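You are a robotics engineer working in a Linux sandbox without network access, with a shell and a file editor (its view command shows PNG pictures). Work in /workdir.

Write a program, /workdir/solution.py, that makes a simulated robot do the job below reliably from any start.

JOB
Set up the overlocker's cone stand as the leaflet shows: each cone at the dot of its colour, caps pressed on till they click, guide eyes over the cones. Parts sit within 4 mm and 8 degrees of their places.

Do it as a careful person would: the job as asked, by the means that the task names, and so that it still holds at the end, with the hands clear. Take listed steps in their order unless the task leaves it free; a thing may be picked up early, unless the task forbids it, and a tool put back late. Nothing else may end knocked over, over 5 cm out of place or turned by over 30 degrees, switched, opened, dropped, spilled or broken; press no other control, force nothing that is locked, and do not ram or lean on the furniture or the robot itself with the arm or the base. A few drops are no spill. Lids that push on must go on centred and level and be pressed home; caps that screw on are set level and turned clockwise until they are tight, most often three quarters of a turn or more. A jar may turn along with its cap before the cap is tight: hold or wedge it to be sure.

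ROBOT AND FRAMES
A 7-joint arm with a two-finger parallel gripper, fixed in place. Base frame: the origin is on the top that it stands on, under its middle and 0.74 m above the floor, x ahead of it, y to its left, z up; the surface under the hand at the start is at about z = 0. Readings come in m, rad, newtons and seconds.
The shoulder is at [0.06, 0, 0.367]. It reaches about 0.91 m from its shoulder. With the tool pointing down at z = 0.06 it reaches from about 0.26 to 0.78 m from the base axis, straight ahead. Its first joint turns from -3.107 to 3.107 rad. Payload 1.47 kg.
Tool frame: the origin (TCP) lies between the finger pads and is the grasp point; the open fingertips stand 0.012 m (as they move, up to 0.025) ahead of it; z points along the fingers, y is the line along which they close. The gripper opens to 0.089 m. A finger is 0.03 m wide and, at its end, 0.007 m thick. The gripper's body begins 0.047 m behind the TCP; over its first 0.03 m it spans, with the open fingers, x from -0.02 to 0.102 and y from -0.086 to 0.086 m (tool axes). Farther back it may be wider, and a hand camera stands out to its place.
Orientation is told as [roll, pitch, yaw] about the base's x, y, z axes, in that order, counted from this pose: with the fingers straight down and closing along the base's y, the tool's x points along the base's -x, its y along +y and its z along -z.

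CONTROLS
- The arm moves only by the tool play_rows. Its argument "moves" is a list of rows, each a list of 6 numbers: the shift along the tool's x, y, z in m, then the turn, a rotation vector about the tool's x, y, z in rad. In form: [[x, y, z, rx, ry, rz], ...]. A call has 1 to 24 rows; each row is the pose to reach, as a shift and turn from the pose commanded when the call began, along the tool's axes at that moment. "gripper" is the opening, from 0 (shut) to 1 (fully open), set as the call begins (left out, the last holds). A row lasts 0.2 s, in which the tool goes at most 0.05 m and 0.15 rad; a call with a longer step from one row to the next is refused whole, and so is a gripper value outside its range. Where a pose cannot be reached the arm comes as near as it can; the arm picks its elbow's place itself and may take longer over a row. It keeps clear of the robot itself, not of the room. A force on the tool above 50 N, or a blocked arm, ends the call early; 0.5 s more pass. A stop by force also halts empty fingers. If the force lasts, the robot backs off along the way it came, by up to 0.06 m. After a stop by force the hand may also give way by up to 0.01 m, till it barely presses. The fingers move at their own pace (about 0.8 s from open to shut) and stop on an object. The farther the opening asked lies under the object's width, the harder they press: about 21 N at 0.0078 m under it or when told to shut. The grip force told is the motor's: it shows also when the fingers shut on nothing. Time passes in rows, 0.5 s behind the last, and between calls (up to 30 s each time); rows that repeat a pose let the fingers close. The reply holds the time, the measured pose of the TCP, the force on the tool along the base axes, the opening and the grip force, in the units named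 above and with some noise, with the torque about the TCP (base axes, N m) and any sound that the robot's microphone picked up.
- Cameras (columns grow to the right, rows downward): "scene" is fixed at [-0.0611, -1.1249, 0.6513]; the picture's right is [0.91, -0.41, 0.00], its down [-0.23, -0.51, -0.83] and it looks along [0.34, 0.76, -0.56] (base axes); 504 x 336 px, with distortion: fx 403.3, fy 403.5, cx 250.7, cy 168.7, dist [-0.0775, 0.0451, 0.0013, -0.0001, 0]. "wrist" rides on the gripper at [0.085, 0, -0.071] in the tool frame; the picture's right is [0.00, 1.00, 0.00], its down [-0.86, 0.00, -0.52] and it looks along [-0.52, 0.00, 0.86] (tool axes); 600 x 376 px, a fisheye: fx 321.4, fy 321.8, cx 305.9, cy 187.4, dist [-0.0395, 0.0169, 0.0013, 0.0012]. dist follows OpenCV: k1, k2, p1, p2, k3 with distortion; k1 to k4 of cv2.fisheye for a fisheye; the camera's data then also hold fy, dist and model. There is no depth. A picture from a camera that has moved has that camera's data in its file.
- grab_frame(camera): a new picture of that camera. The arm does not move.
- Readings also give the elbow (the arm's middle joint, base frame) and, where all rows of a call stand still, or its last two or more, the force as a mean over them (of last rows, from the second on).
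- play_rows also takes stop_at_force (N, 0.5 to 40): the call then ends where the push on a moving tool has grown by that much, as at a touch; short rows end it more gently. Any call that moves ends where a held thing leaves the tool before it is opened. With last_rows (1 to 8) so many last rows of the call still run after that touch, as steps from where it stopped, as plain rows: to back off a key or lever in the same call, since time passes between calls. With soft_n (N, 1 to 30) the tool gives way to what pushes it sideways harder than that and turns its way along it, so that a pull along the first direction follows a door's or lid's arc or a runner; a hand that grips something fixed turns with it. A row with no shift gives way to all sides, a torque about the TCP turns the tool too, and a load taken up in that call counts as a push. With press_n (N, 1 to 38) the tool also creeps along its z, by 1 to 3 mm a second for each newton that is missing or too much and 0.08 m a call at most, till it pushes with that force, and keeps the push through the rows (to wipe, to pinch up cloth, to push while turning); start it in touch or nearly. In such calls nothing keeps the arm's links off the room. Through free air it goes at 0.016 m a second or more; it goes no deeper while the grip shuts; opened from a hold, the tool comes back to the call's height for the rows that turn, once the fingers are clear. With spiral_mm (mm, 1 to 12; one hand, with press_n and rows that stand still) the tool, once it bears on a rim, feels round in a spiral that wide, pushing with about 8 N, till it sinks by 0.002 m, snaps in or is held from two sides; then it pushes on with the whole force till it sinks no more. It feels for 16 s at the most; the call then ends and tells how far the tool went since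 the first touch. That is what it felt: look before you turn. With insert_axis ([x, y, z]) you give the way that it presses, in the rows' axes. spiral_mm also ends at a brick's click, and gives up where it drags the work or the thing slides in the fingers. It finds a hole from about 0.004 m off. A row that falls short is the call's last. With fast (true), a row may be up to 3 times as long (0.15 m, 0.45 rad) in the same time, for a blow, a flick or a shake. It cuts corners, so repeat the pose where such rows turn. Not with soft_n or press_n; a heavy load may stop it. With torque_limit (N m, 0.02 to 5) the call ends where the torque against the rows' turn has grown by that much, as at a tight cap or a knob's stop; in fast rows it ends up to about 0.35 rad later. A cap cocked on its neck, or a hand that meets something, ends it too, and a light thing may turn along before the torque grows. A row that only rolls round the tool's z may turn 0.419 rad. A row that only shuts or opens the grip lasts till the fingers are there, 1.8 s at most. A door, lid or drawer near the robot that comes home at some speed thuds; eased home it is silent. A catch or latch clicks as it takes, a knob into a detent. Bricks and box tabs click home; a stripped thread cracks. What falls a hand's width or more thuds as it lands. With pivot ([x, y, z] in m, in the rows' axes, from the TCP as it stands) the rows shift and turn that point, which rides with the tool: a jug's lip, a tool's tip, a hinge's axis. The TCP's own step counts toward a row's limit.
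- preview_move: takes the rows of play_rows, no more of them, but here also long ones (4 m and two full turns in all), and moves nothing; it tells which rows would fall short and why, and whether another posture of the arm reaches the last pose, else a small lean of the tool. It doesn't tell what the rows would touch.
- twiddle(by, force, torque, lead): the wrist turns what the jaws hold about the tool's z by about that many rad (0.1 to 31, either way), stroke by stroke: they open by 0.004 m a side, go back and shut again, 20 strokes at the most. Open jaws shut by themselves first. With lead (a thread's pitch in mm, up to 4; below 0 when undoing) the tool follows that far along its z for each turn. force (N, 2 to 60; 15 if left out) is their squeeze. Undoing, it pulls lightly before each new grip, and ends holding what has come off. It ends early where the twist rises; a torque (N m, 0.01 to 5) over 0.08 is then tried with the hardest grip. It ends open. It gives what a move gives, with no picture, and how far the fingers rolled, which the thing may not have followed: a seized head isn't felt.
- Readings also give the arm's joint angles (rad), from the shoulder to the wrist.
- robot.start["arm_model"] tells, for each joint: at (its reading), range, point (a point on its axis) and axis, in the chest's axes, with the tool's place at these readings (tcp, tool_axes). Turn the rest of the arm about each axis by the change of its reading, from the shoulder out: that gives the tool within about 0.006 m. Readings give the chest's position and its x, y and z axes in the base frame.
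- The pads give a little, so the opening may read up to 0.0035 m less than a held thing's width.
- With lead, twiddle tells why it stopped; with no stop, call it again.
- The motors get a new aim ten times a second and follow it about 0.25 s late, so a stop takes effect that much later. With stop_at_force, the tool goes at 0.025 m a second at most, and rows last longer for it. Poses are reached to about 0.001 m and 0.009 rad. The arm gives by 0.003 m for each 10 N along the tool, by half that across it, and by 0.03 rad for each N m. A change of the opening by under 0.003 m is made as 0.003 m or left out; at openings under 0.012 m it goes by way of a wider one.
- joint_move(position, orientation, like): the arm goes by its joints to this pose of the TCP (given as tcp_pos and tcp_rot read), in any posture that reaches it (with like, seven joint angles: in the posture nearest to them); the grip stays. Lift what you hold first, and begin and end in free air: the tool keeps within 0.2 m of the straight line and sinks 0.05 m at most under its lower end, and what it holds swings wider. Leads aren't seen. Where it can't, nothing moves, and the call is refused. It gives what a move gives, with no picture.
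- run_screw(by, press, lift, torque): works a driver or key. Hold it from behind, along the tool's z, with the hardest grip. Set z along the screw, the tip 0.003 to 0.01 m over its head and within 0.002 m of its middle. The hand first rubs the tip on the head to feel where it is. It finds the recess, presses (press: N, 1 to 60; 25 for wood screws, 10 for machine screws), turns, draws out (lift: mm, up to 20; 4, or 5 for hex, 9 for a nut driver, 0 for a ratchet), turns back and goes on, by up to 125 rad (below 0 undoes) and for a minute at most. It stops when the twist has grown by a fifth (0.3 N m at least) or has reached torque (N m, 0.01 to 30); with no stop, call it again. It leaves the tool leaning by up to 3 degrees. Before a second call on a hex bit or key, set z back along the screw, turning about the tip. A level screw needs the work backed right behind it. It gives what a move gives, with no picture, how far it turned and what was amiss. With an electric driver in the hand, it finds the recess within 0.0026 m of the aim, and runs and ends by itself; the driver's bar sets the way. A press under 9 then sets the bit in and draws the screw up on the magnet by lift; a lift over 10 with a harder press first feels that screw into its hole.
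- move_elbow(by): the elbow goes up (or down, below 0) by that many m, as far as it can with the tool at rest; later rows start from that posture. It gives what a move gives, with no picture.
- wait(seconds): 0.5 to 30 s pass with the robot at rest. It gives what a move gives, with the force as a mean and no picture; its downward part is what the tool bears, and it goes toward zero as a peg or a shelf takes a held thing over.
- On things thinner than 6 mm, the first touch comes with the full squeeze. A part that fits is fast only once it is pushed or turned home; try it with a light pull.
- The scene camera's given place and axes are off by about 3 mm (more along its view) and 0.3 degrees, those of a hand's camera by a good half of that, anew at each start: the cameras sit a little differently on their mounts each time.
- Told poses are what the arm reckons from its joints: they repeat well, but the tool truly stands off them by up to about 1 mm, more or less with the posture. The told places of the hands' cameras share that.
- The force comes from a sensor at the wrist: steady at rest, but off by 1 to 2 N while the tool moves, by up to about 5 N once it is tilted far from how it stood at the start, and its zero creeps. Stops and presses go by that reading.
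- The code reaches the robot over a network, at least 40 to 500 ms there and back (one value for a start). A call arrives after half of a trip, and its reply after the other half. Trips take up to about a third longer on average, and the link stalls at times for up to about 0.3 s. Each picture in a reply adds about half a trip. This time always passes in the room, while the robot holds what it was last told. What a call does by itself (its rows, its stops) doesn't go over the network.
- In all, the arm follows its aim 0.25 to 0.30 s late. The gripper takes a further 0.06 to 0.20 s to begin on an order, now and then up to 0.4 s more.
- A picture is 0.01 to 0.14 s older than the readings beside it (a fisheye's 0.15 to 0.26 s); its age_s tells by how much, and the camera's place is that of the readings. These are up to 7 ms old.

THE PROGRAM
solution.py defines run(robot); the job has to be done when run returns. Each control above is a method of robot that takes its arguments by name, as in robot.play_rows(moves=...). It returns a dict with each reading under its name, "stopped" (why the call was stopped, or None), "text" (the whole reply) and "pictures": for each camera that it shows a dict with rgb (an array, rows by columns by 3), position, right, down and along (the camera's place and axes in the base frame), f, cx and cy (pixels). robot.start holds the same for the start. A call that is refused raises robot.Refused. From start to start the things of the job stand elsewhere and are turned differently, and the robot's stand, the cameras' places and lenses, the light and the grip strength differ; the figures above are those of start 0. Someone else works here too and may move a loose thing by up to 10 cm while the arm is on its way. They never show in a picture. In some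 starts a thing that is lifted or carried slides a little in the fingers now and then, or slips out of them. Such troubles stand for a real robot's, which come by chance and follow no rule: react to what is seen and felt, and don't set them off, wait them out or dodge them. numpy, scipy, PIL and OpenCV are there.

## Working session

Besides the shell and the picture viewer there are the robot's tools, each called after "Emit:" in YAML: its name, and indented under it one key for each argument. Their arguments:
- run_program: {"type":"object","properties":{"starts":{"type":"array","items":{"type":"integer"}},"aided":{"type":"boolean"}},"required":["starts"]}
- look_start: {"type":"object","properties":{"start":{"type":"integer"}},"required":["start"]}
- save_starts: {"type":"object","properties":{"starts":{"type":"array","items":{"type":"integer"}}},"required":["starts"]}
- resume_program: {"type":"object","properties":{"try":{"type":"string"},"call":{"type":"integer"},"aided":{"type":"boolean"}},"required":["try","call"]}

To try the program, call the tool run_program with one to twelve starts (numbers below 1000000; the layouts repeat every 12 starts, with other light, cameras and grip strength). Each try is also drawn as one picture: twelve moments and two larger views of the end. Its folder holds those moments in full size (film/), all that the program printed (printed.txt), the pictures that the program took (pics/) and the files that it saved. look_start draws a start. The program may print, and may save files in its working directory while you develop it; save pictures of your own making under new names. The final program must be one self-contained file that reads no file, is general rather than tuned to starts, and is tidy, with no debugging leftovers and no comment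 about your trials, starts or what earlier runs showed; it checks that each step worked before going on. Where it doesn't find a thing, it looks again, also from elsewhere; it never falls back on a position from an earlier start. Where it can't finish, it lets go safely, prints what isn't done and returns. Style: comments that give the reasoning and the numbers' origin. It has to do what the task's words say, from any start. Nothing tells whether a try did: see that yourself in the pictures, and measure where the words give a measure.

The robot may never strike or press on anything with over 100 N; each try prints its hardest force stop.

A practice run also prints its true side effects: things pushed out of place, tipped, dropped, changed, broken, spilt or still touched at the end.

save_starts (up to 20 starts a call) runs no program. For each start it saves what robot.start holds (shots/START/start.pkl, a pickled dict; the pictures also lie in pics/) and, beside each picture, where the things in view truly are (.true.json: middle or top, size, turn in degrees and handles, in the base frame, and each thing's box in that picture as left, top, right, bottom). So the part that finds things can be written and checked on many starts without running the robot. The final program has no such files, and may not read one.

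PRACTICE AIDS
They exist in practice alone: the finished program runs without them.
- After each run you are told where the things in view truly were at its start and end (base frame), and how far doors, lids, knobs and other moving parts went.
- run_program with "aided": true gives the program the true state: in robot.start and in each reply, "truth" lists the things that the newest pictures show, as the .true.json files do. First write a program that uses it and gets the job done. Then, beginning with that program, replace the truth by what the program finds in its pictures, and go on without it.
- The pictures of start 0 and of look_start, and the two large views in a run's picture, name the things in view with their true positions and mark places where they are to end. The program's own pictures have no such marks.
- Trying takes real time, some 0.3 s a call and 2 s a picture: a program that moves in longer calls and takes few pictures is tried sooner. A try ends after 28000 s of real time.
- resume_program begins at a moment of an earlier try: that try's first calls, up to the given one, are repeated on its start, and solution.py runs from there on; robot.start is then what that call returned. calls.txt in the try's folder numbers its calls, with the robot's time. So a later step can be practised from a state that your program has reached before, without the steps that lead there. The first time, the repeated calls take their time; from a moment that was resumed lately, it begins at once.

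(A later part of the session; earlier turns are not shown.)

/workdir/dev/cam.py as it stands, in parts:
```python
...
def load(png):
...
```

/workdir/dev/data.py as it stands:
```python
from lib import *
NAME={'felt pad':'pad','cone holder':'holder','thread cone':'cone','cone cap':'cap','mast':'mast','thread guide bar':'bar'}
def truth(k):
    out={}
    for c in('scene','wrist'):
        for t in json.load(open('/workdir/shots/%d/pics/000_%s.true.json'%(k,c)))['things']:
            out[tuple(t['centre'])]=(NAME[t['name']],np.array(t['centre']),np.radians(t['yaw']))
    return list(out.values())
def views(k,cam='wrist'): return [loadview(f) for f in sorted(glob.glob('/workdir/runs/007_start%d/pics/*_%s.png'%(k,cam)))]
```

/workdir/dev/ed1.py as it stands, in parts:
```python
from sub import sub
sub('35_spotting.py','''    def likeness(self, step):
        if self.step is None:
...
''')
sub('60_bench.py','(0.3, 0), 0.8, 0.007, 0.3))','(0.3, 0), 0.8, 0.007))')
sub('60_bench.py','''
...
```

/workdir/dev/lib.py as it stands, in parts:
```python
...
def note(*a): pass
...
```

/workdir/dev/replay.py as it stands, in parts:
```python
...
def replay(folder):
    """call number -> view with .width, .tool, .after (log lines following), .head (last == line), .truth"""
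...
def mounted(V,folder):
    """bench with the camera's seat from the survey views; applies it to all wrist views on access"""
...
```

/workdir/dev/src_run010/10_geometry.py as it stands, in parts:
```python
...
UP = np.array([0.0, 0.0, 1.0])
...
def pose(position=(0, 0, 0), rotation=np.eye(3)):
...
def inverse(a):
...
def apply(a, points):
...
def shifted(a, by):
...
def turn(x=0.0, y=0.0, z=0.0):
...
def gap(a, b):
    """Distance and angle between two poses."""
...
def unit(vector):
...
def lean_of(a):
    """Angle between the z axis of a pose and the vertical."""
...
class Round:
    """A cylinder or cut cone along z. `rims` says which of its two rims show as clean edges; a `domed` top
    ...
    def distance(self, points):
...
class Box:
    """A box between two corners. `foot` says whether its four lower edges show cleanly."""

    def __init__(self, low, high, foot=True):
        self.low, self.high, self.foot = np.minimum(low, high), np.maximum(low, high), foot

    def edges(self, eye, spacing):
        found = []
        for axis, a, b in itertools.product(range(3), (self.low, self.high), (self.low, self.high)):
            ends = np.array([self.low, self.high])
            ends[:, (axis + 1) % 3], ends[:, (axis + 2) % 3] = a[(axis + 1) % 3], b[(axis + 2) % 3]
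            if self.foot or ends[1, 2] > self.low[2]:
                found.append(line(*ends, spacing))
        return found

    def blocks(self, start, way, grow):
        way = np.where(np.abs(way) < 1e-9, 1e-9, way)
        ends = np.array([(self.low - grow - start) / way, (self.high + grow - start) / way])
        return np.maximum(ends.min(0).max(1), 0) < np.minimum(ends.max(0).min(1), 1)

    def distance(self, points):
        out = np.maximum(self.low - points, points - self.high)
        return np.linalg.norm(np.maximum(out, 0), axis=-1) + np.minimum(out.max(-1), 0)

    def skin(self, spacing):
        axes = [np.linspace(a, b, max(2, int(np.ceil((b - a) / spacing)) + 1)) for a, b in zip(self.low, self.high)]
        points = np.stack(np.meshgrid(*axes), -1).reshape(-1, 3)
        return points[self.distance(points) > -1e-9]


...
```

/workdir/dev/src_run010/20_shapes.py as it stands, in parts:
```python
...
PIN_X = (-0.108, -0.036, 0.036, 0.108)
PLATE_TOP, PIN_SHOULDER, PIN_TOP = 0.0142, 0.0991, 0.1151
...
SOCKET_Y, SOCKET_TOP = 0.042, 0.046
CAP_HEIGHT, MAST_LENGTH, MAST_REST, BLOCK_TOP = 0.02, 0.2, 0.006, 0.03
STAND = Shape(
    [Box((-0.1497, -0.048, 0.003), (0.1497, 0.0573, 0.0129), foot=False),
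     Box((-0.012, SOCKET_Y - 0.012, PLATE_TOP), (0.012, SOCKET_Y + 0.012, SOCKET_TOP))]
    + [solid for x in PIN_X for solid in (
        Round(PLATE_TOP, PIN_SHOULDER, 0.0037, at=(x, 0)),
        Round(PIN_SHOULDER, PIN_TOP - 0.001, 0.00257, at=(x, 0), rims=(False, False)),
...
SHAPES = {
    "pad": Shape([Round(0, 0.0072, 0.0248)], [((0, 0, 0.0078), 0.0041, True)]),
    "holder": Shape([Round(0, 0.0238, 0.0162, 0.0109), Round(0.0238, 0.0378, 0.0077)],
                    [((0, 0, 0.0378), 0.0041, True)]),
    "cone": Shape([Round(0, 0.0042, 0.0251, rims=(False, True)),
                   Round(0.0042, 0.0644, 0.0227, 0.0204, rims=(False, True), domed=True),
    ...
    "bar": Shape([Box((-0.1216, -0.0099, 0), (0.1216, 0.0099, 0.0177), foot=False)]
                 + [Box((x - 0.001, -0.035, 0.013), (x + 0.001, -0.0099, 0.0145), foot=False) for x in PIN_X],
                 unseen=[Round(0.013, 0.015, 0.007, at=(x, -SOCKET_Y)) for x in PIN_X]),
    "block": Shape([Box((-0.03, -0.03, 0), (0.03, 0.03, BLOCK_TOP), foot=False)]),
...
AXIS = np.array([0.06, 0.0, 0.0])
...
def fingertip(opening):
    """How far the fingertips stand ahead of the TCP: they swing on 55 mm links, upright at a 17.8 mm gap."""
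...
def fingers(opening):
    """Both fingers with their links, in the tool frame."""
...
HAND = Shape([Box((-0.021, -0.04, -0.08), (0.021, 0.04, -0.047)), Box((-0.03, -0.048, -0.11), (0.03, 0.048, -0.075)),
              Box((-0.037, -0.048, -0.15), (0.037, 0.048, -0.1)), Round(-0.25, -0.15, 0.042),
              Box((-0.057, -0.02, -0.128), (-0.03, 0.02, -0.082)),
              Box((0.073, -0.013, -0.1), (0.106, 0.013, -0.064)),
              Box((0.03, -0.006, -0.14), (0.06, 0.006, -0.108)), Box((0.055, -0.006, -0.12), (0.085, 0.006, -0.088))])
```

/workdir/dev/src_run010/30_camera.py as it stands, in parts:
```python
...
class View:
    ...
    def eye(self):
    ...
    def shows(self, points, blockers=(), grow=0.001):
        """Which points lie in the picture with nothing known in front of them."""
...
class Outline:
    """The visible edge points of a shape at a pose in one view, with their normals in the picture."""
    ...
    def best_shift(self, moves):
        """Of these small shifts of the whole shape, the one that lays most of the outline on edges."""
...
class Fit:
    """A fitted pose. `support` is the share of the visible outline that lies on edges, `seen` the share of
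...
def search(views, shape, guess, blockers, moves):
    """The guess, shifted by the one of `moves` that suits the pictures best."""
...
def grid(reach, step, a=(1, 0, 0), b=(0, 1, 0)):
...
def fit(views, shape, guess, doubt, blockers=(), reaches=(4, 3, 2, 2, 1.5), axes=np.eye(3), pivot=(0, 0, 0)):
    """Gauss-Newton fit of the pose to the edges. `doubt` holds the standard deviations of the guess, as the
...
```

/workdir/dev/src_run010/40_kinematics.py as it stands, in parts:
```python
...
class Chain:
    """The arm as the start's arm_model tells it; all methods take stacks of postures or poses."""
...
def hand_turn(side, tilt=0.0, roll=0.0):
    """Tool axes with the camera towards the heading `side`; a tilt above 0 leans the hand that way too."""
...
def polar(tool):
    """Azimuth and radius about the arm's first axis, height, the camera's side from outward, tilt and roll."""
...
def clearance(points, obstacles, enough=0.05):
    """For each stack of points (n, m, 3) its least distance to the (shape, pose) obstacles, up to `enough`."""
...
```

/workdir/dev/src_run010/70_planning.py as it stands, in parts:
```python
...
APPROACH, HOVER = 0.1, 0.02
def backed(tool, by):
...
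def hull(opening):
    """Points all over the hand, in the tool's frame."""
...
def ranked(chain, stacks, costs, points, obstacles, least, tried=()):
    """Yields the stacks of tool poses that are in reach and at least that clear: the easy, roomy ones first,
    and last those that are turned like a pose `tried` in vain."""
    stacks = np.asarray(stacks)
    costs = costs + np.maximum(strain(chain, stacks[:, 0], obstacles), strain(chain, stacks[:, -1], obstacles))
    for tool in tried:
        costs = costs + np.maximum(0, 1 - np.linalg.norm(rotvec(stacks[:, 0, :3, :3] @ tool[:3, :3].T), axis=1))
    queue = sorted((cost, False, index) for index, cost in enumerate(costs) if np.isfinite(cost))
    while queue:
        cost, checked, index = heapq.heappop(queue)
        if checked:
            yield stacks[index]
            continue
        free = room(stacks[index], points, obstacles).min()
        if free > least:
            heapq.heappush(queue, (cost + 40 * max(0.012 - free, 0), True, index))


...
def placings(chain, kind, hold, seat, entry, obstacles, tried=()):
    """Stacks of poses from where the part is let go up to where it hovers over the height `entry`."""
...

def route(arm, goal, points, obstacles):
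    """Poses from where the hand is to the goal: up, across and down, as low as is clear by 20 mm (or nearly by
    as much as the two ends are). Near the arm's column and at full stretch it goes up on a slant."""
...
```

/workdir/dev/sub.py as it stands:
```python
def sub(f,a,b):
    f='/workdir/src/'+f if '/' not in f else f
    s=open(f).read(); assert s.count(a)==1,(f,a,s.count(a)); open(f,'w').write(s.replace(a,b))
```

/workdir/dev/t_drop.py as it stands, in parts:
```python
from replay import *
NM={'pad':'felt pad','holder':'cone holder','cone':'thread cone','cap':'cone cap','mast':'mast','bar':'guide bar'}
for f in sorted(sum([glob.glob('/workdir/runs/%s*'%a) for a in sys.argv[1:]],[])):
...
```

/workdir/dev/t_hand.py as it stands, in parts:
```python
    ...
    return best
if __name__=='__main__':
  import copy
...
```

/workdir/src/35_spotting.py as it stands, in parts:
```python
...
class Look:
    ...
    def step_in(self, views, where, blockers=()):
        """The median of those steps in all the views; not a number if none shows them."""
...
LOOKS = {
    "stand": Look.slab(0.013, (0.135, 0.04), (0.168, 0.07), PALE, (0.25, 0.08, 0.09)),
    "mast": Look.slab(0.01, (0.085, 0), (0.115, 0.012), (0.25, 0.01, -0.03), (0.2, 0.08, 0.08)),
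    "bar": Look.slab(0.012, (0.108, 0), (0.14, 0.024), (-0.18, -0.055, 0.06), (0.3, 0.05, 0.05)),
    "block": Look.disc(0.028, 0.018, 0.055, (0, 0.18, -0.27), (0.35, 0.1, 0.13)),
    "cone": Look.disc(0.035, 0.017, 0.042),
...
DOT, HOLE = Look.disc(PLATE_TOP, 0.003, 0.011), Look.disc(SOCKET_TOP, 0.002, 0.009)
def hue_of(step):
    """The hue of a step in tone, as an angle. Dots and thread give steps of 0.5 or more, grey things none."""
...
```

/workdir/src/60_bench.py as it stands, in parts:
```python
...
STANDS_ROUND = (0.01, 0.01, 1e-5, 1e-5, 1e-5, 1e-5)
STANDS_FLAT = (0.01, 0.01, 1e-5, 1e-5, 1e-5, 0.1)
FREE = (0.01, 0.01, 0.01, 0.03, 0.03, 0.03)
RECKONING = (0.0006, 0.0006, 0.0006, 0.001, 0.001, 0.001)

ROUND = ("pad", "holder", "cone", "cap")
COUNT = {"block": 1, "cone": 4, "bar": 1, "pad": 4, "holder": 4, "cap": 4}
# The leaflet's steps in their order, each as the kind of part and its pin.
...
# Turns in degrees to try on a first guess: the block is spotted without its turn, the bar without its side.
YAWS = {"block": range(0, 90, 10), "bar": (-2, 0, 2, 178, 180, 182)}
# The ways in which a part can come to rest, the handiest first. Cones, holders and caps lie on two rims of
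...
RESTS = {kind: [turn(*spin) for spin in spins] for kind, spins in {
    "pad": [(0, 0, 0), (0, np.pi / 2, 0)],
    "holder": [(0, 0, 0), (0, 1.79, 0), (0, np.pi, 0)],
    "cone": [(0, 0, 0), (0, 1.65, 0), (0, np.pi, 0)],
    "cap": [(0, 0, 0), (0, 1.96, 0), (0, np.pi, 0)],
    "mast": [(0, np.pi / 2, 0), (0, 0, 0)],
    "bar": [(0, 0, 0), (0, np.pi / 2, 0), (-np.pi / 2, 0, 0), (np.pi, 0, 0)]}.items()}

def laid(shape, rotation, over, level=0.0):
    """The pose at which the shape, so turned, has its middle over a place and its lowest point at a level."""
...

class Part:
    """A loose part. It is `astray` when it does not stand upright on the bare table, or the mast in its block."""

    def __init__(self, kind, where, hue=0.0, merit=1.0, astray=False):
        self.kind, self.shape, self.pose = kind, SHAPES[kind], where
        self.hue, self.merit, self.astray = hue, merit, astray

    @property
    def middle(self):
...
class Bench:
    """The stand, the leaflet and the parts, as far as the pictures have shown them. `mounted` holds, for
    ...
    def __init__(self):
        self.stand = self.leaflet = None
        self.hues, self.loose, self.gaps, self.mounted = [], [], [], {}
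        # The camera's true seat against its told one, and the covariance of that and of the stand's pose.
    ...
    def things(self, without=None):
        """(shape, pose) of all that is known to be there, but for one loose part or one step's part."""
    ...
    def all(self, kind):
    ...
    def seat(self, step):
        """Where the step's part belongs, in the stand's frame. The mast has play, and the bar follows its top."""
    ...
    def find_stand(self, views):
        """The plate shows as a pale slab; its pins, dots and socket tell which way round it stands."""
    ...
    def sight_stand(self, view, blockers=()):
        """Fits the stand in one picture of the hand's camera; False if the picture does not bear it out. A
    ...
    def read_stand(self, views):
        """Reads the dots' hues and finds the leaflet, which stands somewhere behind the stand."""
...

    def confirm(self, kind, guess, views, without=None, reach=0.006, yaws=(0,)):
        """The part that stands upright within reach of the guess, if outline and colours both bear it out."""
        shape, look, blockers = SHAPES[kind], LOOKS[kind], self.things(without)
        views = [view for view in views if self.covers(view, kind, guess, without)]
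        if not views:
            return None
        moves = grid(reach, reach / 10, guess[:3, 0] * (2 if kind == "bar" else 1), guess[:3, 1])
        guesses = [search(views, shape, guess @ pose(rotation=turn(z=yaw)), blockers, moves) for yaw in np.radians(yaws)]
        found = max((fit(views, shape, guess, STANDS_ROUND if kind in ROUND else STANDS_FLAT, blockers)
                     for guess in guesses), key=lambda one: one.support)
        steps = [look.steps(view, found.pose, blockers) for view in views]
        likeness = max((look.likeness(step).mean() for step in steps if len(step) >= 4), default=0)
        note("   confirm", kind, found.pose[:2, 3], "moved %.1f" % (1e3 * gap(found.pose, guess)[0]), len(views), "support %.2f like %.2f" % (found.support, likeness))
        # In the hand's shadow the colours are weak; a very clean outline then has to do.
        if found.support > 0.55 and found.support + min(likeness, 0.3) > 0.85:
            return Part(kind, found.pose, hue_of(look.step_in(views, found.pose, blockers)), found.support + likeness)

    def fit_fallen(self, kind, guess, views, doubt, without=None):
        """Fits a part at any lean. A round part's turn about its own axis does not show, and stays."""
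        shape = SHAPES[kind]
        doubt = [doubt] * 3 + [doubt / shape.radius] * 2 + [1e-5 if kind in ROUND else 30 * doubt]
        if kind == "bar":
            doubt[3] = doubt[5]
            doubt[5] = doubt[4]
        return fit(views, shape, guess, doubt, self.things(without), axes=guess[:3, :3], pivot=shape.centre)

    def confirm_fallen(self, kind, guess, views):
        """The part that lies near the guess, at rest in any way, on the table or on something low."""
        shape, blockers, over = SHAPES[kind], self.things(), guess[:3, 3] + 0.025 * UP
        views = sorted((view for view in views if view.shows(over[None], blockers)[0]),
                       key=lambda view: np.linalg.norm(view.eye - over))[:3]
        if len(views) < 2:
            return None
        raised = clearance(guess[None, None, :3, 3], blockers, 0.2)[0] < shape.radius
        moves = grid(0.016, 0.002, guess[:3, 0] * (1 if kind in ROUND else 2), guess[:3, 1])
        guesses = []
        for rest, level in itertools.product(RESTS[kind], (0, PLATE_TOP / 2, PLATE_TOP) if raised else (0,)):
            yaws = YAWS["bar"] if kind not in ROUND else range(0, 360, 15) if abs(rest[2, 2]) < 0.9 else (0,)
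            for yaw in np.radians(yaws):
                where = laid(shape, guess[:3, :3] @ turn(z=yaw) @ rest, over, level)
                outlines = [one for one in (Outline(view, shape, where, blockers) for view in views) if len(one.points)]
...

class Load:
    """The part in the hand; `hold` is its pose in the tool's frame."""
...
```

View /workdir/dev/v.png

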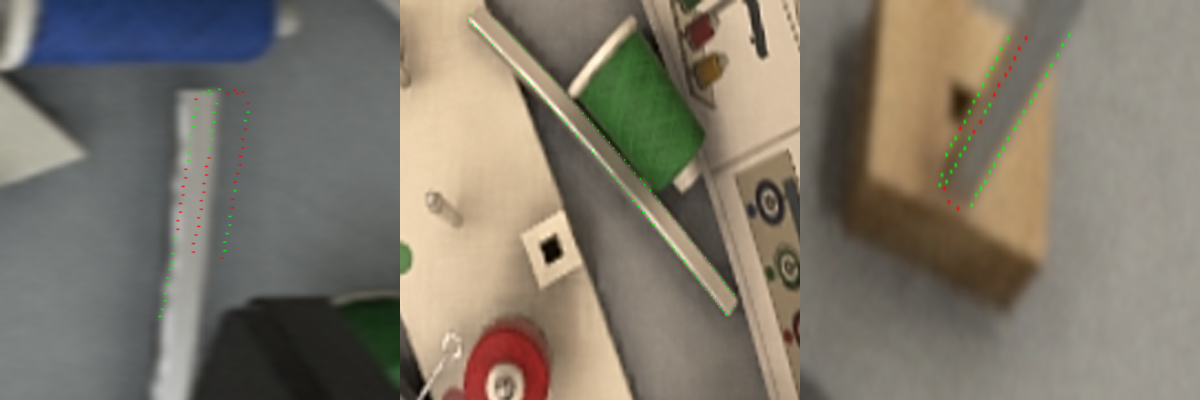

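```bash
cd /workdir/dev && cat > ed2.py <<'E'
from sub import sub
import re
sub('35_spotting.py','(0.25, 0.01, -0.03), (0.2, 0.08, 0.08))','(0.65, 0.02, -0.03), (0.45, 0.08, 0.09))')
s=open('/workdir/src/60_bench.py').read()
a=s.index('    def confirm(self'); b=s.index('class Load:')
s=s[:a]+'''    def confirm(self, kind, guess, views, without=None, reach=0.006, yaws=(0,)):
        """The part that stands upright within reach of the guess, if outline and colours both bear it out."""
        shape, look, blockers = SHAPES[kind], LOOKS[kind], self.things(without)
        views = [view for view in views if self.covers(view, kind, guess, without)]
        if not views:
            return None
        moves = grid(reach, reach / 10, guess[:3, 0] * (2 if kind == "bar" else 1), guess[:3, 1])
        guesses = [search(views, shape, guess @ pose(rotation=turn(z=yaw)), blockers, moves) for yaw in np.radians(yaws)]
        found = max((fit(views, shape, guess, STANDS_ROUND if kind in ROUND else STANDS_FLAT, blockers)
                     for guess in guesses), key=lambda one: one.support)
        steps = [look.steps(view, found.pose, blockers) for view in views]
        likeness = max((look.likeness(step).mean() for step in steps if len(step) >= 4), default=0)
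        note("   confirm", kind, found.pose[:2, 3], "moved %.1f" % (1e3 * gap(found.pose, guess)[0]), len(views), "support %.2f like %.2f" % (found.support, likeness))
        # In the hand's shadow the colours are weak; a very clean outline then has to do.
        if found.support > 0.55 and found.support + min(likeness, 0.3) > 0.85:
            return Part(kind, found.pose, hue_of(look.step_in(views, found.pose, blockers)), found.support + likeness / 3)

    def confirm_mast(self, views, reach):
        """The mast in its block, or standing on it within reach of the hole. It is too thin to spot from above."""
        shape, blockers = SHAPES["mast"], self.things()
        guesses = [search(views, shape, shifted(block.pose, level * UP), blockers, grid(play, 0.001))
                   for block in self.all("block") for level, play in ((MAST_REST, 0), (BLOCK_TOP, reach))]
        found = max((fit(views, shape, guess, MAST_STANDS, blockers) for guess in guesses),
                    key=lambda one: one.support, default=Fit(None))
        note("   mast in block", found.support, found.seen, found.pose if found.pose is None else found.pose[:3, 3])
        if found.support > 0.6:
            return Part("mast", found.pose, merit=found.support + 0.2)

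    def confirm_astray(self, kind, guess, views):
        """The likeliest pose of a part that lies near the guess: at rest in any of its ways, on the table,
        on a pad or on the plate, or else leaning. Its merit is the support of its outline."""
        shape, blockers, over = SHAPES[kind], self.things(), guess[:3, 3] + 0.025 * UP
        views = sorted((view for view in views if view.shows(over[None], blockers)[0]),
                       key=lambda view: np.linalg.norm(view.eye - over))[:4]
        # Its height shows only in pictures from different places.
        if not views or np.ptp([view.eye for view in views], axis=0).max() < 0.08:
            return None
        raised = clearance(guess[None, None, :3, 3], blockers, 0.2)[0] < shape.radius
        moves = grid(0.016, 0.002, guess[:3, 0] * (1 if kind in ROUND else 2), guess[:3, 1])
        guesses = []
        for rest, level in itertools.product(RESTS[kind], (0, 0.008, PLATE_TOP) if raised else (0,)):
            for yaw in YAWS[kind] if kind not in ROUND else range(0, 360, 15) if abs(rest[2, 2]) < 0.9 else (0,):
                where = laid(shape, guess[:3, :3] @ turn(z=np.radians(yaw)) @ rest, over, level)
                outlines = [Outline(view, shape, where, blockers) for view in views]
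                # A pose that is mostly hidden must not win by its few points.
                score = (sum(one.best_shift(moves) for one in outlines if len(one.points))
                         / sum(len(one.points) + 0.2 * one.all for one in outlines))
                guesses.append((np.max(score), shifted(where, moves[np.argmax(score)])))
        parts = []
        for (_, where), doubt in itertools.product(sorted(guesses, key=lambda one: -one[0])[:5], (LIES, LEANS)):
            found = fit(views, shape, where, doubt, blockers, pivot=shape.centre)
            # A free fit always finds a little more support. Nothing floats, or sinks into its neighbours.
            points = apply(found.pose, shape.skin)
            rests = abs(min(points[:, 2].min(), clearance(points[None], blockers)[0])) < 0.003
            merit = found.support * min(1, found.seen + 0.5) - 0.07 * (doubt is LEANS) - 0.15 * (not rests)
            parts.append(Part(kind, found.pose, merit=merit, doubt=doubt, views=views))
        part = max(parts, key=lambda one: one.merit)
        part.hue = hue_of(LOOKS[kind].step_in(views, pose(part.middle - LOOKS[kind].level * UP), blockers))
        note("   astray", kind, guess[:2, 3], part.middle, "lean %.0f" % np.degrees(lean_of(part.pose)), len(views), "merit %.2f" % part.merit, "free" if part.doubt is LEANS else "")
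        return None if kind == "cone" and np.isnan(part.hue) else part

    def covers(self, view, kind, where, without=None, spokes=4):
        """Whether the view would show such a part there: near enough, and that many of its 12 sides."""
        return (np.linalg.norm(view.eye - where[:3, 3]) < 0.65
                and len(LOOKS[kind].steps(view, where, self.things(without))) >= spokes)

    def in_plain_view(self, part, view, spokes):
        return not part.astray and part.kind != "mast" and self.covers(view, part.kind, part.pose, part, spokes)

    def missing(self, kind):
        return COUNT[kind] - len(self.all(kind)) - sum(step[0] == kind for step in self.mounted)

    def lose(self, part):
        """Forgets a part that is not where it was; the mast goes with its block."""
        self.loose = [other for other in self.loose if other is not part
                      and not (part.kind == "block" and other.kind == "mast" and not other.astray)]
        self.gaps.append(part.middle)

    def recheck(self, part, views):
        """Corrects a loose part's place from the views; False if it is not there any more."""
        blockers = self.things(part)
        if part.astray:
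            found = fit(views, part.shape, part.pose, part.doubt, blockers, pivot=part.shape.centre)
            both = fit(part.views + views, part.shape, part.pose, part.doubt, blockers, pivot=part.shape.centre)
            note("   recheck astray", found.support, found.seen, both.support, (both.pose - part.pose)[:3, 3] * 1e3, gap(both.pose, part.pose)[1])
            seen = both if found.support > 0.5 else None
        elif part.kind == "mast":
            found = fit(views, part.shape, part.pose, MAST_STANDS, blockers)
            note("   mast", found.support, (found.pose - part.pose)[:3, 3] * 1e3)
            seen = found if found.support > 0.55 else None
        else:
            seen = self.confirm(part.kind, part.pose, views, part)
        if seen:
            part.pose = seen.pose
        else:
            self.lose(part)
        return bool(seen)

    def review(self, views):
        """Checks the loose parts that these views show well."""
        for part in list(self.loose):
            if any(self.in_plain_view(part, view, 9) for view in views):
                self.recheck(part, views)

    def guesses(self, kind, views, middle, reach, anywhere):
        """The likeliest distinct places for such a part. `anywhere` takes in the stand's plate."""
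        cell = 0.003 if kind in ROUND else 0.004
        hits = [(score, where, view) for view in views for score, where in LOOKS[kind].spot(view, middle, reach, cell, anywhere)]
        taken = [thing for thing in self.things() if not (anywhere and thing[0] is STAND)]
        found = []
        for _, where, view in sorted(hits, key=lambda hit: -hit[0]):
            centre = (where[:3, 3] + LOOKS[kind].level * UP)[None]
            if (len(found) < 3 * COUNT[kind] + 3 and all(gap(where, other)[0] > 0.015 for other in found)
                    and clearance(centre[None], taken)[0] > 0.006 and view.shows(centre, taken)[0]):
                found.append(where)
        return found

    def find_missing(self, views, middle, reach, least=None):
        """Adds the best new finds, as many as are missing. Given `least`, the merit asked of them, parts
        that are astray count too; an upright one wins by its colours unless they fit much better."""
        for kind in filter(self.missing, COUNT):
            found = [self.confirm_mast(views, 0.02)] if kind == "mast" else []
            guesses = self.guesses(kind, views, middle, reach, bool(least)) if least or kind != "mast" else []
            if least and least < 0.7 and kind == "cap":
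                # White on the pale plate, a cap shows by its outline alone.
                guesses += [self.stand @ pose((x, y, 0)) for x in np.arange(-0.135, 0.14, 0.03) for y in (-0.035, -0.01, 0.015, 0.042)]
            for guess in guesses:
                upright = kind != "mast" and self.confirm(kind, guess, views, reach=0.016, yaws=YAWS.get(kind, (0,)))
                astray = least and kind in RESTS and self.confirm_astray(kind, guess, views)
                if astray and astray.merit > least and not (upright and upright.support > astray.merit - 0.1):
                    found.append(astray)
                else:
                    found.append(upright)
            for part in sorted(filter(None, found), key=lambda part: -part.merit):
                others = [thing for thing in self.things() if not (part.astray and thing[0] is STAND)]
                if self.missing(kind) and clearance(part.middle[None, None], others)[0] > 0:
                    self.loose.append(part)

    def free_spots(self, without):
        """Roomy places in easy reach. Between the places where parts stood at first there is surely table."""
        spots = np.array([(a + b) / 2 for a, b in itertools.combinations_with_replacement(self.homes, 2)])
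        merit = (clearance(spots[:, None] + 0.01 * UP, self.things(without), 0.15)
                 - 0.3 * np.abs(np.linalg.norm(spots - AXIS, axis=1) - 0.47))
        best = []
        for spot in spots[np.argsort(-merit)]:
            if len(best) < 4 and all(np.linalg.norm(spot - other) > 0.06 for other in best):
                best.append(spot)
        return best


'''+s[b:]
open('/workdir/src/60_bench.py','w').write(s)
sub('60_bench.py','''    """A loose part. It is `astray` when it does not stand upright on the bare table, or the mast in its block."""

    def __init__(self, kind, where, hue=0.0, merit=1.0, astray=False):
        self.kind, self.shape, self.pose = kind, SHAPES[kind], where
        self.hue, self.merit, self.astray = hue, merit, astray
''','''    """A loose part. One that does not stand upright on the bare table (the mast: on its block) is `astray`,
    and keeps the views and the kind of doubt with which it was fitted."""

    def __init__(self, kind, where, hue=0.0, support=1.0, merit=1.0, doubt=None, views=()):
        self.kind, self.shape, self.pose, self.hue = kind, SHAPES[kind], where, hue
        self.support, self.merit = support, merit
        self.astray, self.doubt, self.views = doubt is not None, doubt, list(views)
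''')
sub('60_bench.py','''return Part(kind, found.pose, hue_of(look.step_in(views, found.pose, blockers)), found.support + likeness / 3)''','''hue = hue_of(look.step_in(views, found.pose, blockers))
            return Part(kind, found.pose, hue, found.support, found.support + likeness)''')
sub('60_bench.py','''STANDS_FLAT = (0.01, 0.01, 1e-5, 1e-5, 1e-5, 0.1)
''','''STANDS_FLAT = (0.01, 0.01, 1e-5, 1e-5, 1e-5, 0.1)
MAST_STANDS = (0.002, 0.002, 0.0005, 0.008, 0.008, 0.03)
LIES, LEANS = (0.005, 0.005, 1e-5, 1e-5, 1e-5, 0.15), (0.005, 0.005, 0.005, 0.15, 0.15, 0.15)
''')
sub('60_bench.py','''COUNT = {"block": 1, "cone": 4,''','''COUNT = {"block": 1, "mast": 1, "cone": 4,''')
sub('60_bench.py','''"bar": (-2, 0, 2, 178, 180, 182)}''','''"bar": (-2, 0, 2, 178, 180, 182), "mast": (-2, 0, 2)}''')
sub('60_bench.py','''    "mast": [(0, np.pi / 2, 0), (0, 0, 0)],
    "bar": [(0, 0, 0), (0, np.pi / 2, 0), (-np''','''    "mast": [(0, np.pi / 2, 0)],
    "bar": [(0, 0, 0), (0, np.pi / 2, 0), (0, -np.pi / 2, 0), (-np''')
sub('60_bench.py','self.hues, self.loose, self.gaps, self.mounted = [], [], [], {}','self.hues, self.loose, self.homes, self.gaps, self.mounted = [], [], [], [], {}')
E
python3 ed2.py && cat > t_fall.py <<'E'
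from replay import *
import lib
NM={'pad':'felt pad','holder':'cone holder','cone':'thread cone','cap':'cone cap','mast':'mast','bar':'guide bar'}
def scene(f):
    V=replay(f); b=mounted(V,f); ns=[n for n in V.info if V.info[n][1]=='wrist'][-4:]; vs=[V[n] for n in ns]
    for v in vs: b.sight_stand(v)
    T={}
    for n in list(V.info)[-5:]:
        for t in V.info[n][6] or []: T[(t['name'],tuple(np.round(t['centre'],2)))]=t
    b.read_stand(vs)
    return V,b,vs,list(T.values())
if __name__=='__main__':
  for f in sys.argv[1:]:
    V,b,vs,T=scene(f); t0=time.time()
    for least in (0.8,0.72,0.62):
        n=len(b.loose); b.find_missing(vs,b.stand[:3,3],0.55,least)
        print(f,least,round(time.time()-t0),{k:b.missing(k) for k in COUNT if b.missing(k)})
        for p in b.loose[n:]:
            if p.kind=='block': continue
            t=min((t for t in T if NM[p.kind] in t['name']),key=lambda t:np.linalg.norm(t['centre']-p.middle)); d=np.linalg.norm(t['centre']-p.middle)
            if d>0.004 or t['tilt']>2 or p.astray: print('   ',p.kind,p.middle.round(3),'d%.1f'%(1e3*d),round(np.degrees(lean_of(p.pose))),t['tilt'],'%.2f'%p.merit,p.astray,p.doubt is LEANS,flush=True)
    pickle.dump((b.stand,b.leaflet,b.hues,[(p.kind,p.pose,p.hue,p.doubt) for p in b.loose]),open('cache/fall_%s.pkl'%f,'wb'))
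E
(python3 t_fall.py 011_start8 011_start9 > o1.txt 2>&1 &  python3 t_fall.py 011_start10 > o2.txt 2>&1; wait); cat o1.txt o2.txt
```

```text
011_start8 0.8 55 {'cone': 2, 'holder': 1}
    cone [ 0.553 -0.127  0.038] d14.9 0 0 1.56 False False
    cone [ 0.648 -0.243  0.022] d1.2 98 94 0.87 True True
    holder [ 0.599 -0.325  0.011] d1.0 103 103 0.84 True False
    cap [0.338 0.292 0.01 ] d225.8 0 0 1.76 False False
    cap [0.255 0.16  0.01 ] d69.6 0 0 1.52 False False
011_start8 0.72 68 {'cone': 1, 'holder': 1}
    cone [0.425 0.302 0.022] d0.6 95 94 0.76 True False
011_start8 0.62 82 {'holder': 1}
    cone [ 0.529 -0.207  0.029] d4.5 107 109 0.66 True True
011_start9 0.8 57 {}
    mast [ 0.237 -0.248  0.009] d12.7 89 87 0.84 True True
    cone [ 0.614 -0.295  0.025] d3.3 99 94 0.87 True True
    cone [ 0.349 -0.301  0.022] d0.8 95 94 0.87 True False
    bar [ 0.402 -0.091  0.029] d1.2 90 90 0.85 True False
    pad [ 0.314 -0.203  0.018] d0.7 0 0 0.87 True False
    cap [ 0.85  -0.194  0.01 ] d166.0 0 0 1.87 False False
    cap [ 0.753 -0.329  0.01 ] d275.7 0 0 1.72 False False
011_start9 0.72 57 {}
011_start9 0.62 57 {}
011_start10 0.8 62 {'mast': 1, 'pad': 1, 'cap': 1}
    cone [0.433 0.151 0.052] d0.8 0 0 0.90 True False
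    cone [0.564 0.118 0.026] d3.9 97 94 0.86 True True
    bar [0.42  0.229 0.009] d12.7 0 171 1.53 False False
    holder [0.296 0.115 0.011] d0.8 103 103 0.93 True False
    holder [ 0.24  -0.03   0.027] d0.8 0 0 0.81 True False
    cap [0.743 0.464 0.01 ] d161.7 0 0 1.74 False False
    cap [0.792 0.36  0.01 ] d263.5 0 112 1.56 False False
011_start10 0.72 83 {'mast': 1, 'pad': 1, 'cap': 1}
011_start10 0.62 140 {'mast': 1}
    pad [0.499 0.341 0.021] d1.2 26 49 0.64 True True
    cap [0.544 0.272 0.025] d1.1 112 112 0.81 True False
```

```bash
cd /workdir/dev && python3 - <<'E'
from sub import sub
sub('10_geometry.py','''`foot` says whether its four lower edges show cleanly."""''','''`foot` says whether its four lower edges show cleanly from above."""''')
sub('10_geometry.py','''if self.foot or ends[1, 2] > self.low[2]:''','''if self.foot or ends[1, 2] > self.low[2] or eye[2] < self.low[2]:''')
sub('20_shapes.py','''for x in PIN_X],
                 unseen=[Round(0.013''','''for x in PIN_X],
                 [((0, 0, 0), 0.0051, False)], [Round(0.013''')
E
cat > t_f2.py <<'E'
from t_fall import *
import lib
def dbg(f,kind,at,r=0.04):
    V,b,vs,T=scene(f); d=pickle.load(open('cache/fall_%s.pkl'%f,'rb'))
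    b.loose=[Part(k,p,h,doubt=q) for k,p,h,q in d[3]]; b.loose=[p for p in b.loose if not(p.kind==kind and np.linalg.norm(p.middle[:2]-at)<0.04)]
    lib.note=lambda *a:print(*a); G=b.guesses(kind,vs,np.r_[at,0],0.25,True); print(f,kind,len(G),[np.linalg.norm(g[:2,3]-at).round(3) for g in G])
    for g in G:
        if np.linalg.norm(g[:2,3]-at)<r:
            if kind!='mast': b.confirm(kind,g,vs,reach=0.016,yaws=YAWS.get(kind,(0,)))
            b.confirm_astray(kind,g,vs)
    lib.note=lambda *a:None
dbg('011_start8','cone',(0.555,-0.131)); dbg('011_start8','holder',(0.238,-0.084)); dbg('011_start10','bar',(0.424,0.228)); dbg('011_start10','mast',(0.539,0.132),0.1)
E
python3 t_f2.py
```

```text
011_start8 cone 9 [np.float64(0.006), np.float64(0.011), np.float64(0.039), np.float64(0.046), np.float64(0.058), np.float64(0.044), np.float64(0.079), np.float64(0.059), np.float64(0.105)]
   confirm cone [ 0.5536 -0.1267] moved 10.3 3 support 0.57 like 0.97
   confirm cone [ 0.5573 -0.1338] moved 14.4 3 support 0.65 like 1.00
   astray cone [ 0.549 -0.122] [ 0.5548 -0.13    0.052 ] lean 0 2 merit 0.78 
   confirm cone [ 0.5289 -0.1414] moved 12.6 3 support 0.33 like 0.23
   astray cone [ 0.522 -0.152] [ 0.5126 -0.1388  0.0431] lean 177 3 merit 0.37 free
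011_start8 holder 1 [np.float64(0.007)]
   confirm holder [ 0.2313 -0.0609] moved 19.6 1 support 0.34 like 0.02
011_start10 bar 5 [np.float64(0.02), np.float64(0.051), np.float64(0.077), np.float64(0.056), np.float64(0.092)]
   confirm bar [0.4024 0.2369] moved 5.2 3 support 0.85 like 0.68
   astray bar [0.404 0.232] [0.4204 0.2294 0.0088] lean 0 3 merit 0.85 
011_start10 mast 6 [np.float64(0.136), np.float64(0.044), np.float64(0.054), np.float64(0.18), np.float64(0.123), np.float64(0.091)]
   astray mast [0.495 0.132] [0.4657 0.1334 0.019 ] lean 90 2 merit 0.31 
   astray mast [0.495 0.164] [0.4956 0.1308 0.0128] lean 90 2 merit 0.13 
   astray mast [0.503 0.216] [0.5017 0.2422 0.019 ] lean 90 3 merit 0.08 
```

```bash
cd /workdir/dev && python3 - <<'E'
from sub import sub
sub('60_bench.py','''            if (len(found) < 3 * COUNT[kind] + 3 and all(''','''            if (len(found) < (13 if anywhere else 3 * COUNT[kind] + 1) and all(''')
sub('60_bench.py','''                if astray and astray.merit > least and not (upright and upright.support > astray.merit - 0.1):
                    found.append(astray)
                else:
                    found.append(upright)
''','''                if upright and upright.support > (astray.merit - 0.08 if astray else 0.8 if least else 0):
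                    found.append(upright)
                elif astray and astray.merit > least:
                    found.append(astray)
''')
sub('60_bench.py','''        if found.support > 0.55 and found.support + min(likeness, 0.3) > 0.85:
''','''        if found.support > 0.55 and found.support + min(likeness, 0.3) > 0.85 and right_way_up(kind, found.pose, views):
''')
sub('60_bench.py','''            parts.append(Part(kind, found.pose, merit=merit, doubt=doubt, views=views))''','''            merit -= 0.3 * (not right_way_up(kind, found.pose, views))
            parts.append(Part(kind, found.pose, merit=merit, doubt=doubt, views=views))''')
sub('60_bench.py','''

class Part:''','''

def right_way_up(kind, where, views):
    """False for a bar that shows the black mouth of its socket although this pose has that face down."""
    if kind != "bar" or where[2, 2] < 0.5:
        return True
    top = apply(where, (0, 0, 0.0177 - SOCKET_TOP))
    steps = [HOLE.step_in(views, pose(top + move))[0] for move in grid(0.006, 0.003)]
    note("   hole", np.min(steps))
    return not np.min(steps) < -0.7


class Part:''')
E
python3 t_f2.py 2>&1 | grep -A14 "start10 bar" | cut -c1-150; cat > t_det.py <<'E'
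from data import *
import sys,lib,data
for k in map(int,sys.argv[1:]):
    V=views(k); S=views(k,'scene')[0]; t=time.time(); b=Bench(); T=truth(k); L=[]
    lib.note=lambda *a:L.append(round(float(a[1]),2)) if a[0] in('   hole','   mast in block') else None
    ok=b.find_stand([S,V[0]]); sg=[b.sight_stand(v) for v in V]
    for v in V: v.pose=v.told@b.mount
    b.read_stand(V[2:]); b.find_missing(V[2:],b.stand[:3,3],0.55)
    pickle.dump((b.stand,b.leaflet,b.hues,[(p.kind,p.pose,p.hue) for p in b.loose]),open('bench%d.pkl'%k,'wb'))
    errs={}
    for p in b.loose:
        c=[np.linalg.norm(x[1][:2]-p.middle[:2]) for x in T if x[0]==p.kind]
        if c: errs.setdefault(p.kind,[]).append(round(min(c)*1e3,1))
    print(k,round(time.time()-t),{q:b.missing(q) for q in COUNT if b.missing(q)},{a:float(max(e)) for a,e in errs.items()},L,[p.pose[2,3].round(4) for p in b.all('mast')],flush=True)
E
(python3 t_det.py 0 1 2 3 4 5 > o1.txt 2>&1 &  python3 t_det.py 6 7 8 9 10 11 > o2.txt 2>&1; wait); cat o1.txt o2.txt
```

```text
011_start10 bar 5 [np.float64(0.02), np.float64(0.051), np.float64(0.077), np.float64(0.056), np.float64(0.092)]
   confirm bar [0.4024 0.2369] moved 5.2 3 support 0.85 like 0.68
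   hole -1.019013
   hole -1.0188075
   hole -1.0702575
   hole -1.0233157
   hole -1.0720053
   astray bar [0.404 0.232] [0.4239 0.228  0.0212] lean 170 3 merit 0.83 free
011_start10 mast 13 [np.float64(0.136), np.float64(0.044), np.float64(0.054), np.float64(0.18), np.float64(0.123), np.float64(0.091), np.float64(0.128
   astray mast [0.495 0.132] [0.4657 0.1334 0.019 ] lean 90 2 merit 0.31 
   astray mast [0.495 0.164] [0.4956 0.1308 0.0128] lean 90 2 merit 0.13 
   astray mast [0.503 0.216] [0.5017 0.2422 0.019 ] lean 90 3 merit 0.08 
   astray mast [0.467 0.112] [0.4751 0.1051 0.0128] lean 90 2 merit 0.61 
   astray mast [0.471 0.188] [0.4838 0.1925 0.0128] lean 90 2 merit 0.11 
   astray mast [0.515 0.192] [0.5357 0.1837 0.008 ] lean 87 3 merit 0.19 free
0 13 {} {'mast': 0.2, 'cone': 1.4, 'bar': 0.6, 'pad': 0.6, 'holder': 0.7, 'cap': 196.4} [0.73, -0.02, -0.02, -0.01] [np.float64(0.0061)]
1 13 {} {'mast': 1.3, 'cone': 0.6, 'bar': 1.3, 'pad': 1.5, 'holder': 1.3, 'cap': 252.6} [0.94, -0.01, -0.02] [np.float64(0.0056)]
2 14 {} {'mast': 0.7, 'cone': 1.4, 'bar': 0.6, 'pad': 1.8, 'holder': 0.7, 'cap': 89.9} [0.89, -0.01, -0.01, -0.02] [np.float64(0.0058)]
3 15 {} {'mast': 1.3, 'cone': 1.6, 'bar': 2.5, 'pad': 0.6, 'holder': 1.5, 'cap': 198.3} [0.78, -0.01, -0.01, -0.01] [np.float64(0.0058)]
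4 14 {} {'mast': 1.4, 'cone': 1.2, 'bar': 1.9, 'pad': 2.0, 'holder': 2.0, 'cap': 104.0} [0.85, -0.02, -0.01, -0.02, -0.01] [np.float64(0.0058)]
5 14 {} {'mast': 1.6, 'cone': 1.1, 'bar': 0.6, 'pad': 1.2, 'holder': 1.0, 'cap': 284.9} [0.94, -0.01, -0.01, -0.01, -0.01] [np.float64(0.006)]
6 14 {} {'mast': 1.2, 'cone': 1.9, 'bar': 0.4, 'pad': 1.3, 'holder': 1.2, 'cap': 204.9} [0.96, -0.04, -0.01, -0.01] [np.float64(0.0059)]
7 13 {} {'mast': 0.9, 'cone': 2.2, 'bar': 3.0, 'pad': 1.1, 'holder': 1.6, 'cap': 152.8} [0.86, -0.01, -0.02, -0.03] [np.float64(0.0058)]
8 13 {} {'mast': 1.0, 'cone': 1.0, 'bar': 3.0, 'pad': 1.8, 'holder': 1.5, 'cap': 241.6} [0.86, -0.01] [np.float64(0.0057)]
9 14 {} {'mast': 3.5, 'cone': 1.3, 'bar': 1.0, 'pad': 0.8, 'holder': 0.9, 'cap': 275.3} [0.96, -0.02, -0.02, -0.02, -0.01] [np.float64(0.006)]
10 14 {} {'mast': 0.8, 'cone': 0.9, 'bar': 0.8, 'pad': 1.4, 'holder': 0.6, 'cap': 270.1} [0.99, -0.03, -0.01, -0.01, -0.01] [np.float64(0.0058)]
11 14 {} {'mast': 1.5, 'cone': 1.1, 'bar': 0.9, 'pad': 1.6, 'holder': 1.7, 'cap': 82.7} [0.76, -0.04, -0.04, -0.02] [np.float64(0.0059)]
```

```bash
cd /workdir/dev && cat > ed3.py <<'E'
from sub import sub
sub('70_planning.py','''def route(arm''','''# Where a part that is astray can be pinched: the point, the part's width there, and the turn about x that
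# lays the fingers' line across it. A lying holder or cap is wide enough off the table only at its rim.
PINCHES = {"pad": [((0, 0, 0.005), 0.0494, 0)],
           "holder": [((0, 0, 0.033), 0.0154, 0), ((0, 0, 0.001), 0.0322, 0)],
           "cone": [((0, 0, 0.04), 0.043, 0)],
           "cap": [((0, 0, 0.013), 0.0158, 0), ((0, 0, 0.0012), 0.03, 0)],
           "mast": [((0, 0, 0.17), 0.0098, 0)],
           "bar": [((x, 0, 0.0088), width, roll) for x in (0, -0.075, 0.075)
                   for width, roll in ((0.0198, 0), (0.0177, np.pi / 2))]}
# Turns that leave a part looking the same.
TWINS = {**{kind: [pose(rotation=turn(z=spin)) for spin in np.radians(range(0, 360, 15))] for kind in ROUND},
         "mast": [flip @ pose(rotation=turn(z=spin)) for spin in np.radians(range(0, 360, 90))
                  for flip in (np.eye(4), pose(MAST_LENGTH * UP, turn(y=np.pi)))],
         "bar": [np.eye(4)]}
# A part let go at this lean still falls upright: it is half of the lean at which it would topple.
SAFE_LEAN = {"pad": 0.4, "holder": 0.45, "cone": 0.3, "cap": 0.55, "mast": 0, "bar": 0}


def pinches(kind, at, width, roll):
    """Yields (cost, tool pose in the part's frame) for the ways to pinch it there with nothing wider between
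    the fingers and the palm clear. A pinch near a finger's edge costs more."""
    tip = fingertip(width)
    for side, tilt, across, depth in itertools.product((0, np.pi), np.arange(-15, 17) * np.pi / 16,
                                                       (-0.011, -0.006, 0, 0.006, 0.011), (0.003, 0.007, 0.014)):
        axes = turn(x=roll) @ hand_turn(side, tilt)
        tool = pose(at - axes @ (across, 0, tip - depth), axes)
        points = apply(inverse(tool), SHAPES[kind].skin)
        between = points[(np.abs(points[:, 0]) < 0.017) & (points[:, 2] < tip + 0.002)]
        if (np.abs(between[:, 1]).max(initial=0) < width / 2 + 0.0012
                and HAND.distance(points[points[:, 2] < -0.035]).min(initial=1) > 0.005):
            yield 25 * abs(across) + 0.002 / depth, tool


def leanings(kind, tool, rest, points):
    """Yields (cost, tool pose) for setting a part down at the origin, so held and to rest so. The fingers' line
    stays level, so that neither is under the part; the hand's `points` stay 3 mm over the table."""
    line = rest @ tool[:3, 1]
    if np.abs(line[:2]).max() > 0.995:
        for share in (0, -0.5, 0.5, -1, 1) if rest[2, 2] > 0.9 and SAFE_LEAN[kind] else (0,):
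            hand = laid(SHAPES[kind], turn(*share * SAFE_LEAN[kind] * line) @ rest, np.zeros(2), 0.001) @ tool
            drop, tilt = max(0, 0.003 - apply(hand, points)[:, 2].min()), np.pi - lean_of(hand)
            if drop < (0.012 if kind in ROUND else 0.002) and tilt < 1.3:
                yield share ** 2 + drop / 0.012 + tilt / 2, shifted(hand, drop * UP)


def pinchings(chain, part, pinch, rest, obstacles, tried):
    """Like `grasps`, for a part that is astray and is to be set down so as to rest so (None: put in its place)."""
    points, found = hull(pinch[1] + 0.014), []
    for cost, tool in pinches(part.kind, *pinch):
        # Over its place the hand must have the camera on top, to see the stand.
        onward = ([1 - tool[2, 0]] * int(tool[2, 2] < -0.3) if rest is None
                  else [cost for cost, _ in leanings(part.kind, tool, rest, points)])
        for hand in (part.pose @ twin @ tool for twin in TWINS[part.kind] if onward):
            if abs(hand[2, 1]) < 0.35 and hand[2, 2] < -0.3 and hand[2, 3] + (points @ hand[2, :3]).min() > 0.0012:
                found.append((cost + min(onward) + abs(hand[2, 1]) + (np.pi - lean_of(hand)) / 2, hand))
    found = sorted(found, key=lambda one: one[0])[:1200]
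    stacks = [[backed(hand, by) for by in np.linspace(0, APPROACH, 5)] for _, hand in found]
    return ranked(chain, stacks, [cost for cost, _ in found], points, obstacles, 0.002, tried)


def restings(chain, kind, hold, opening, rest, spots, obstacles):
    """Stacks of poses for setting a part down at one of the spots, from where it is let go back along the fingers."""
    points = hull(opening)
    # Twins that give the hand the same slope differ only by a turn about the vertical.
    ways = {tuple(hand[2].round(2)): (cost, hand) for twin in TWINS[kind]
            for cost, hand in leanings(kind, inverse(hold @ twin), rest, points)}
    stacks, costs = [], []
    for (rank, spot), yaw, (cost, hand) in itertools.product(enumerate(spots), np.radians(range(0, 360, 30)), ways.values()):
        hand = pose(spot, turn(z=yaw)) @ hand
        stacks.append([backed(hand, by) for by in np.linspace(0, 0.06, 4)])
        # A lying part is best taken again if it lies across the arm.
        along = abs((hand @ hold)[:3, 0 if kind == "bar" else 2] @ unit(spot - AXIS))
        costs.append(cost + 0.1 * rank + along * (rest[2, 2] < 0.9))
    return ranked(chain, stacks, costs, np.vstack([points, apply(hold, SHAPES[kind].skin)]), obstacles, 0.008)


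def exists(stacks):
    return next(stacks, None) is not None


def route(arm''')
sub('70_planning.py','''    stacks = np.asarray(stacks)
    costs = costs +''','''    if not len(stacks):
        return
    stacks = np.asarray(stacks)
    costs = costs +''')
E
python3 ed3.py; cat > t_right.py <<'E'
from lib import *
import pickle
st=pickle.load(open(glob.glob('/workdir/shots/0/start.pkl')[0],'rb')); chain=Chain(st)
def opening(kind,w): return 2*SHAPES[kind].solids[0].r0+0.008 if kind in ROUND else w+0.012
def plan(b,part,verbose=True):
    others=b.things(part); spots=b.free_spots(part); kind=part.kind
    for ri,rest in enumerate(([None] if kind=='mast' else [])+RESTS[kind]):
        for pi,pinch in enumerate(PINCHES[kind]):
            for stack in itertools.islice(pinchings(chain,part,pinch,rest,others,[]),12):
                hold=inverse(stack[0])@part.pose
                if rest is None:
                    hs=[hold@t for t in TWINS[kind][:2]]; hold=min(hs,key=lambda h:np.linalg.norm(apply(h,(0,0,0.17))))
                    d=next(placings(chain,kind,hold,b.stand@b.seat(('mast',None)),SOCKET_TOP,others),None)
                else: d=next(restings(chain,kind,hold,opening(kind,pinch[1]),rest,spots,others),None)
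                if d is not None:
                    P=d[0]@hold
                    return ri,pi,polar(stack[0])[3:].round(2),polar(d[0])[3:].round(2),'lean %.2f drop %.1f'%(lean_of(P),1e3*apply(P,part.shape.skin)[:,2].min())
if __name__=='__main__':
  for f in sys.argv[1:]:
    d=pickle.load(open('cache/fall_%s.pkl'%f,'rb')); b=Bench(); b.stand,b.leaflet=d[:2]; b.loose=[Part(k,p,h,doubt=q) for k,p,h,q in d[3]]
    b.homes=[p[1][:3,3]*[1,1,0] for p in pickle.load(open('bench%s.pkl'%f[9:],'rb'))[3]]
    for p in b.loose:
        if p.astray:
            t=time.time(); r=plan(b,p); print(f[4:],p.kind,p.middle.round(2),round(np.degrees(lean_of(p.pose))),r,'%.0fs'%(time.time()-t),flush=True)
E
(python3 t_fall.py 011_start8 011_start9 > o1.txt 2>&1 &  python3 t_fall.py 011_start10 > o2.txt 2>&1; wait); grep -v "cap \[.* 0 0" o1.txt o2.txt | grep -E "cone|bar|Err" | cut -c8-; (python3 t_right.py 011_start8 011_start9 > o1.txt 2>&1 &  python3 t_right.py 011_start10 > o2.txt 2>&1; wait); cat o1.txt o2.txt
```

```text
011_start8 0.8 75 {'cone': 3, 'holder': 1}
    cone [ 0.648 -0.243  0.022] d1.2 98 94 0.87 True True
011_start8 0.72 90 {'cone': 1, 'holder': 1}
    cone [ 0.557 -0.134  0.038] d14.7 0 0 0.79 True False
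    cone [0.425 0.302 0.022] d0.6 95 94 0.76 True False
    cone [ 0.529 -0.207  0.029] d4.4 107 109 0.65 True True
    cone [ 0.614 -0.295  0.025] d3.3 99 94 0.87 True True
    cone [ 0.349 -0.301  0.022] d0.8 95 94 0.87 True False
    bar [ 0.402 -0.091  0.029] d1.2 90 90 0.85 True False
    cone [0.433 0.151 0.052] d0.8 0 0 0.90 True False
    cone [0.564 0.118 0.026] d4.0 97 94 0.85 True True
    bar [0.448 0.296 0.009] d72.9 0 171 0.92 False False
start8 cone [ 0.65 -0.24  0.02] 98 (0, 0, array([-2.  ,  0.34,  0.  ]), array([-0.9 , -1.22,  0.  ]), 'lean 0.15 drop 1.0') 3s
start8 holder [ 0.6  -0.33  0.01] 103 (0, 0, array([-0.25, -0.81,  0.  ]), array([0.67, 0.76, 0.  ]), 'lean 0.22 drop 1.0') 0s
start8 cone [ 0.56 -0.13  0.04] 0 (1, 0, array([1.3 , 0.79, 0.  ]), array([-1.41, -0.86,  0.  ]), 'lean 1.65 drop 0.7') 20s
start8 cone [0.42 0.3  0.02] 95 (0, 0, array([-1.93,  0.47,  0.  ]), array([-0.88, -1.18,  0.  ]), 'lean 0.00 drop 1.0') 1s
start8 cone [ 0.53 -0.21  0.03] 107 (0, 0, array([-2.08,  0.69,  0.02]), array([-0.88, -1.18, -0.  ]), 'lean 0.00 drop 1.0') 1s
start9 mast [ 0.24 -0.25  0.01] 89 None 0s
start9 cone [ 0.61 -0.3   0.02] 99 (0, 0, array([-2.17,  0.36,  0.  ]), array([-0.53, -1.22,  0.  ]), 'lean 0.15 drop 1.0') 2s
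start9 cone [ 0.35 -0.3   0.02] 95 (0, 0, array([-1.31,  0.27,  0.27]), array([-0.53, -1.22,  0.  ]), 'lean 0.15 drop 1.0') 4s
start9 bar [ 0.4  -0.09  0.03] 90 (1, 3, array([0.42, 0.39, 0.  ]), array([ 0.6 , -1.18,  0.  ]), 'lean 1.57 drop 1.0') 2s
start9 pad [ 0.31 -0.2   0.02] 0 (0, 0, array([ 0.41,  0.  , -0.  ]), array([ 1.69, -0.  ,  0.  ]), 'lean 0.00 drop 1.0') 12s
start10 mast [0.54 0.13 0.01] 86 None 2s
start10 cone [0.43 0.15 0.05] 0 (0, 0, array([-0.12, -0.  ,  0.  ]), array([ 0.24, -0.  ,  0.  ]), 'lean 0.00 drop 1.0') 13s
start10 cone [0.56 0.12 0.03] 97 None 22s
start10 holder [0.3  0.12 0.01] 103 (0, 1, array([-0.64,  0.22, -0.26]), array([-0.85, -1.12, -0.  ]), 'lean 0.45 drop 5.1') 1s
start10 holder [ 0.24 -0.03  0.03] 0 (1, 0, array([-0.09,  0.79,  0.  ]), array([-1.39, -1.  ,  0.  ]), 'lean 1.79 drop 0.6') 2s
start10 pad [0.5  0.34 0.02] 26 (0, 0, array([-1.19,  0.45, -0.07]), array([-0.81, -0.  ,  0.  ]), 'lean 0.00 drop 3.6') 3s
start10 cap [0.54 0.27 0.02] 112 (0, 0, array([ 1.24,  0.19, -0.  ]), array([-0.83, -1.22, -0.  ]), 'lean 0.55 drop 1.2') 1s
```

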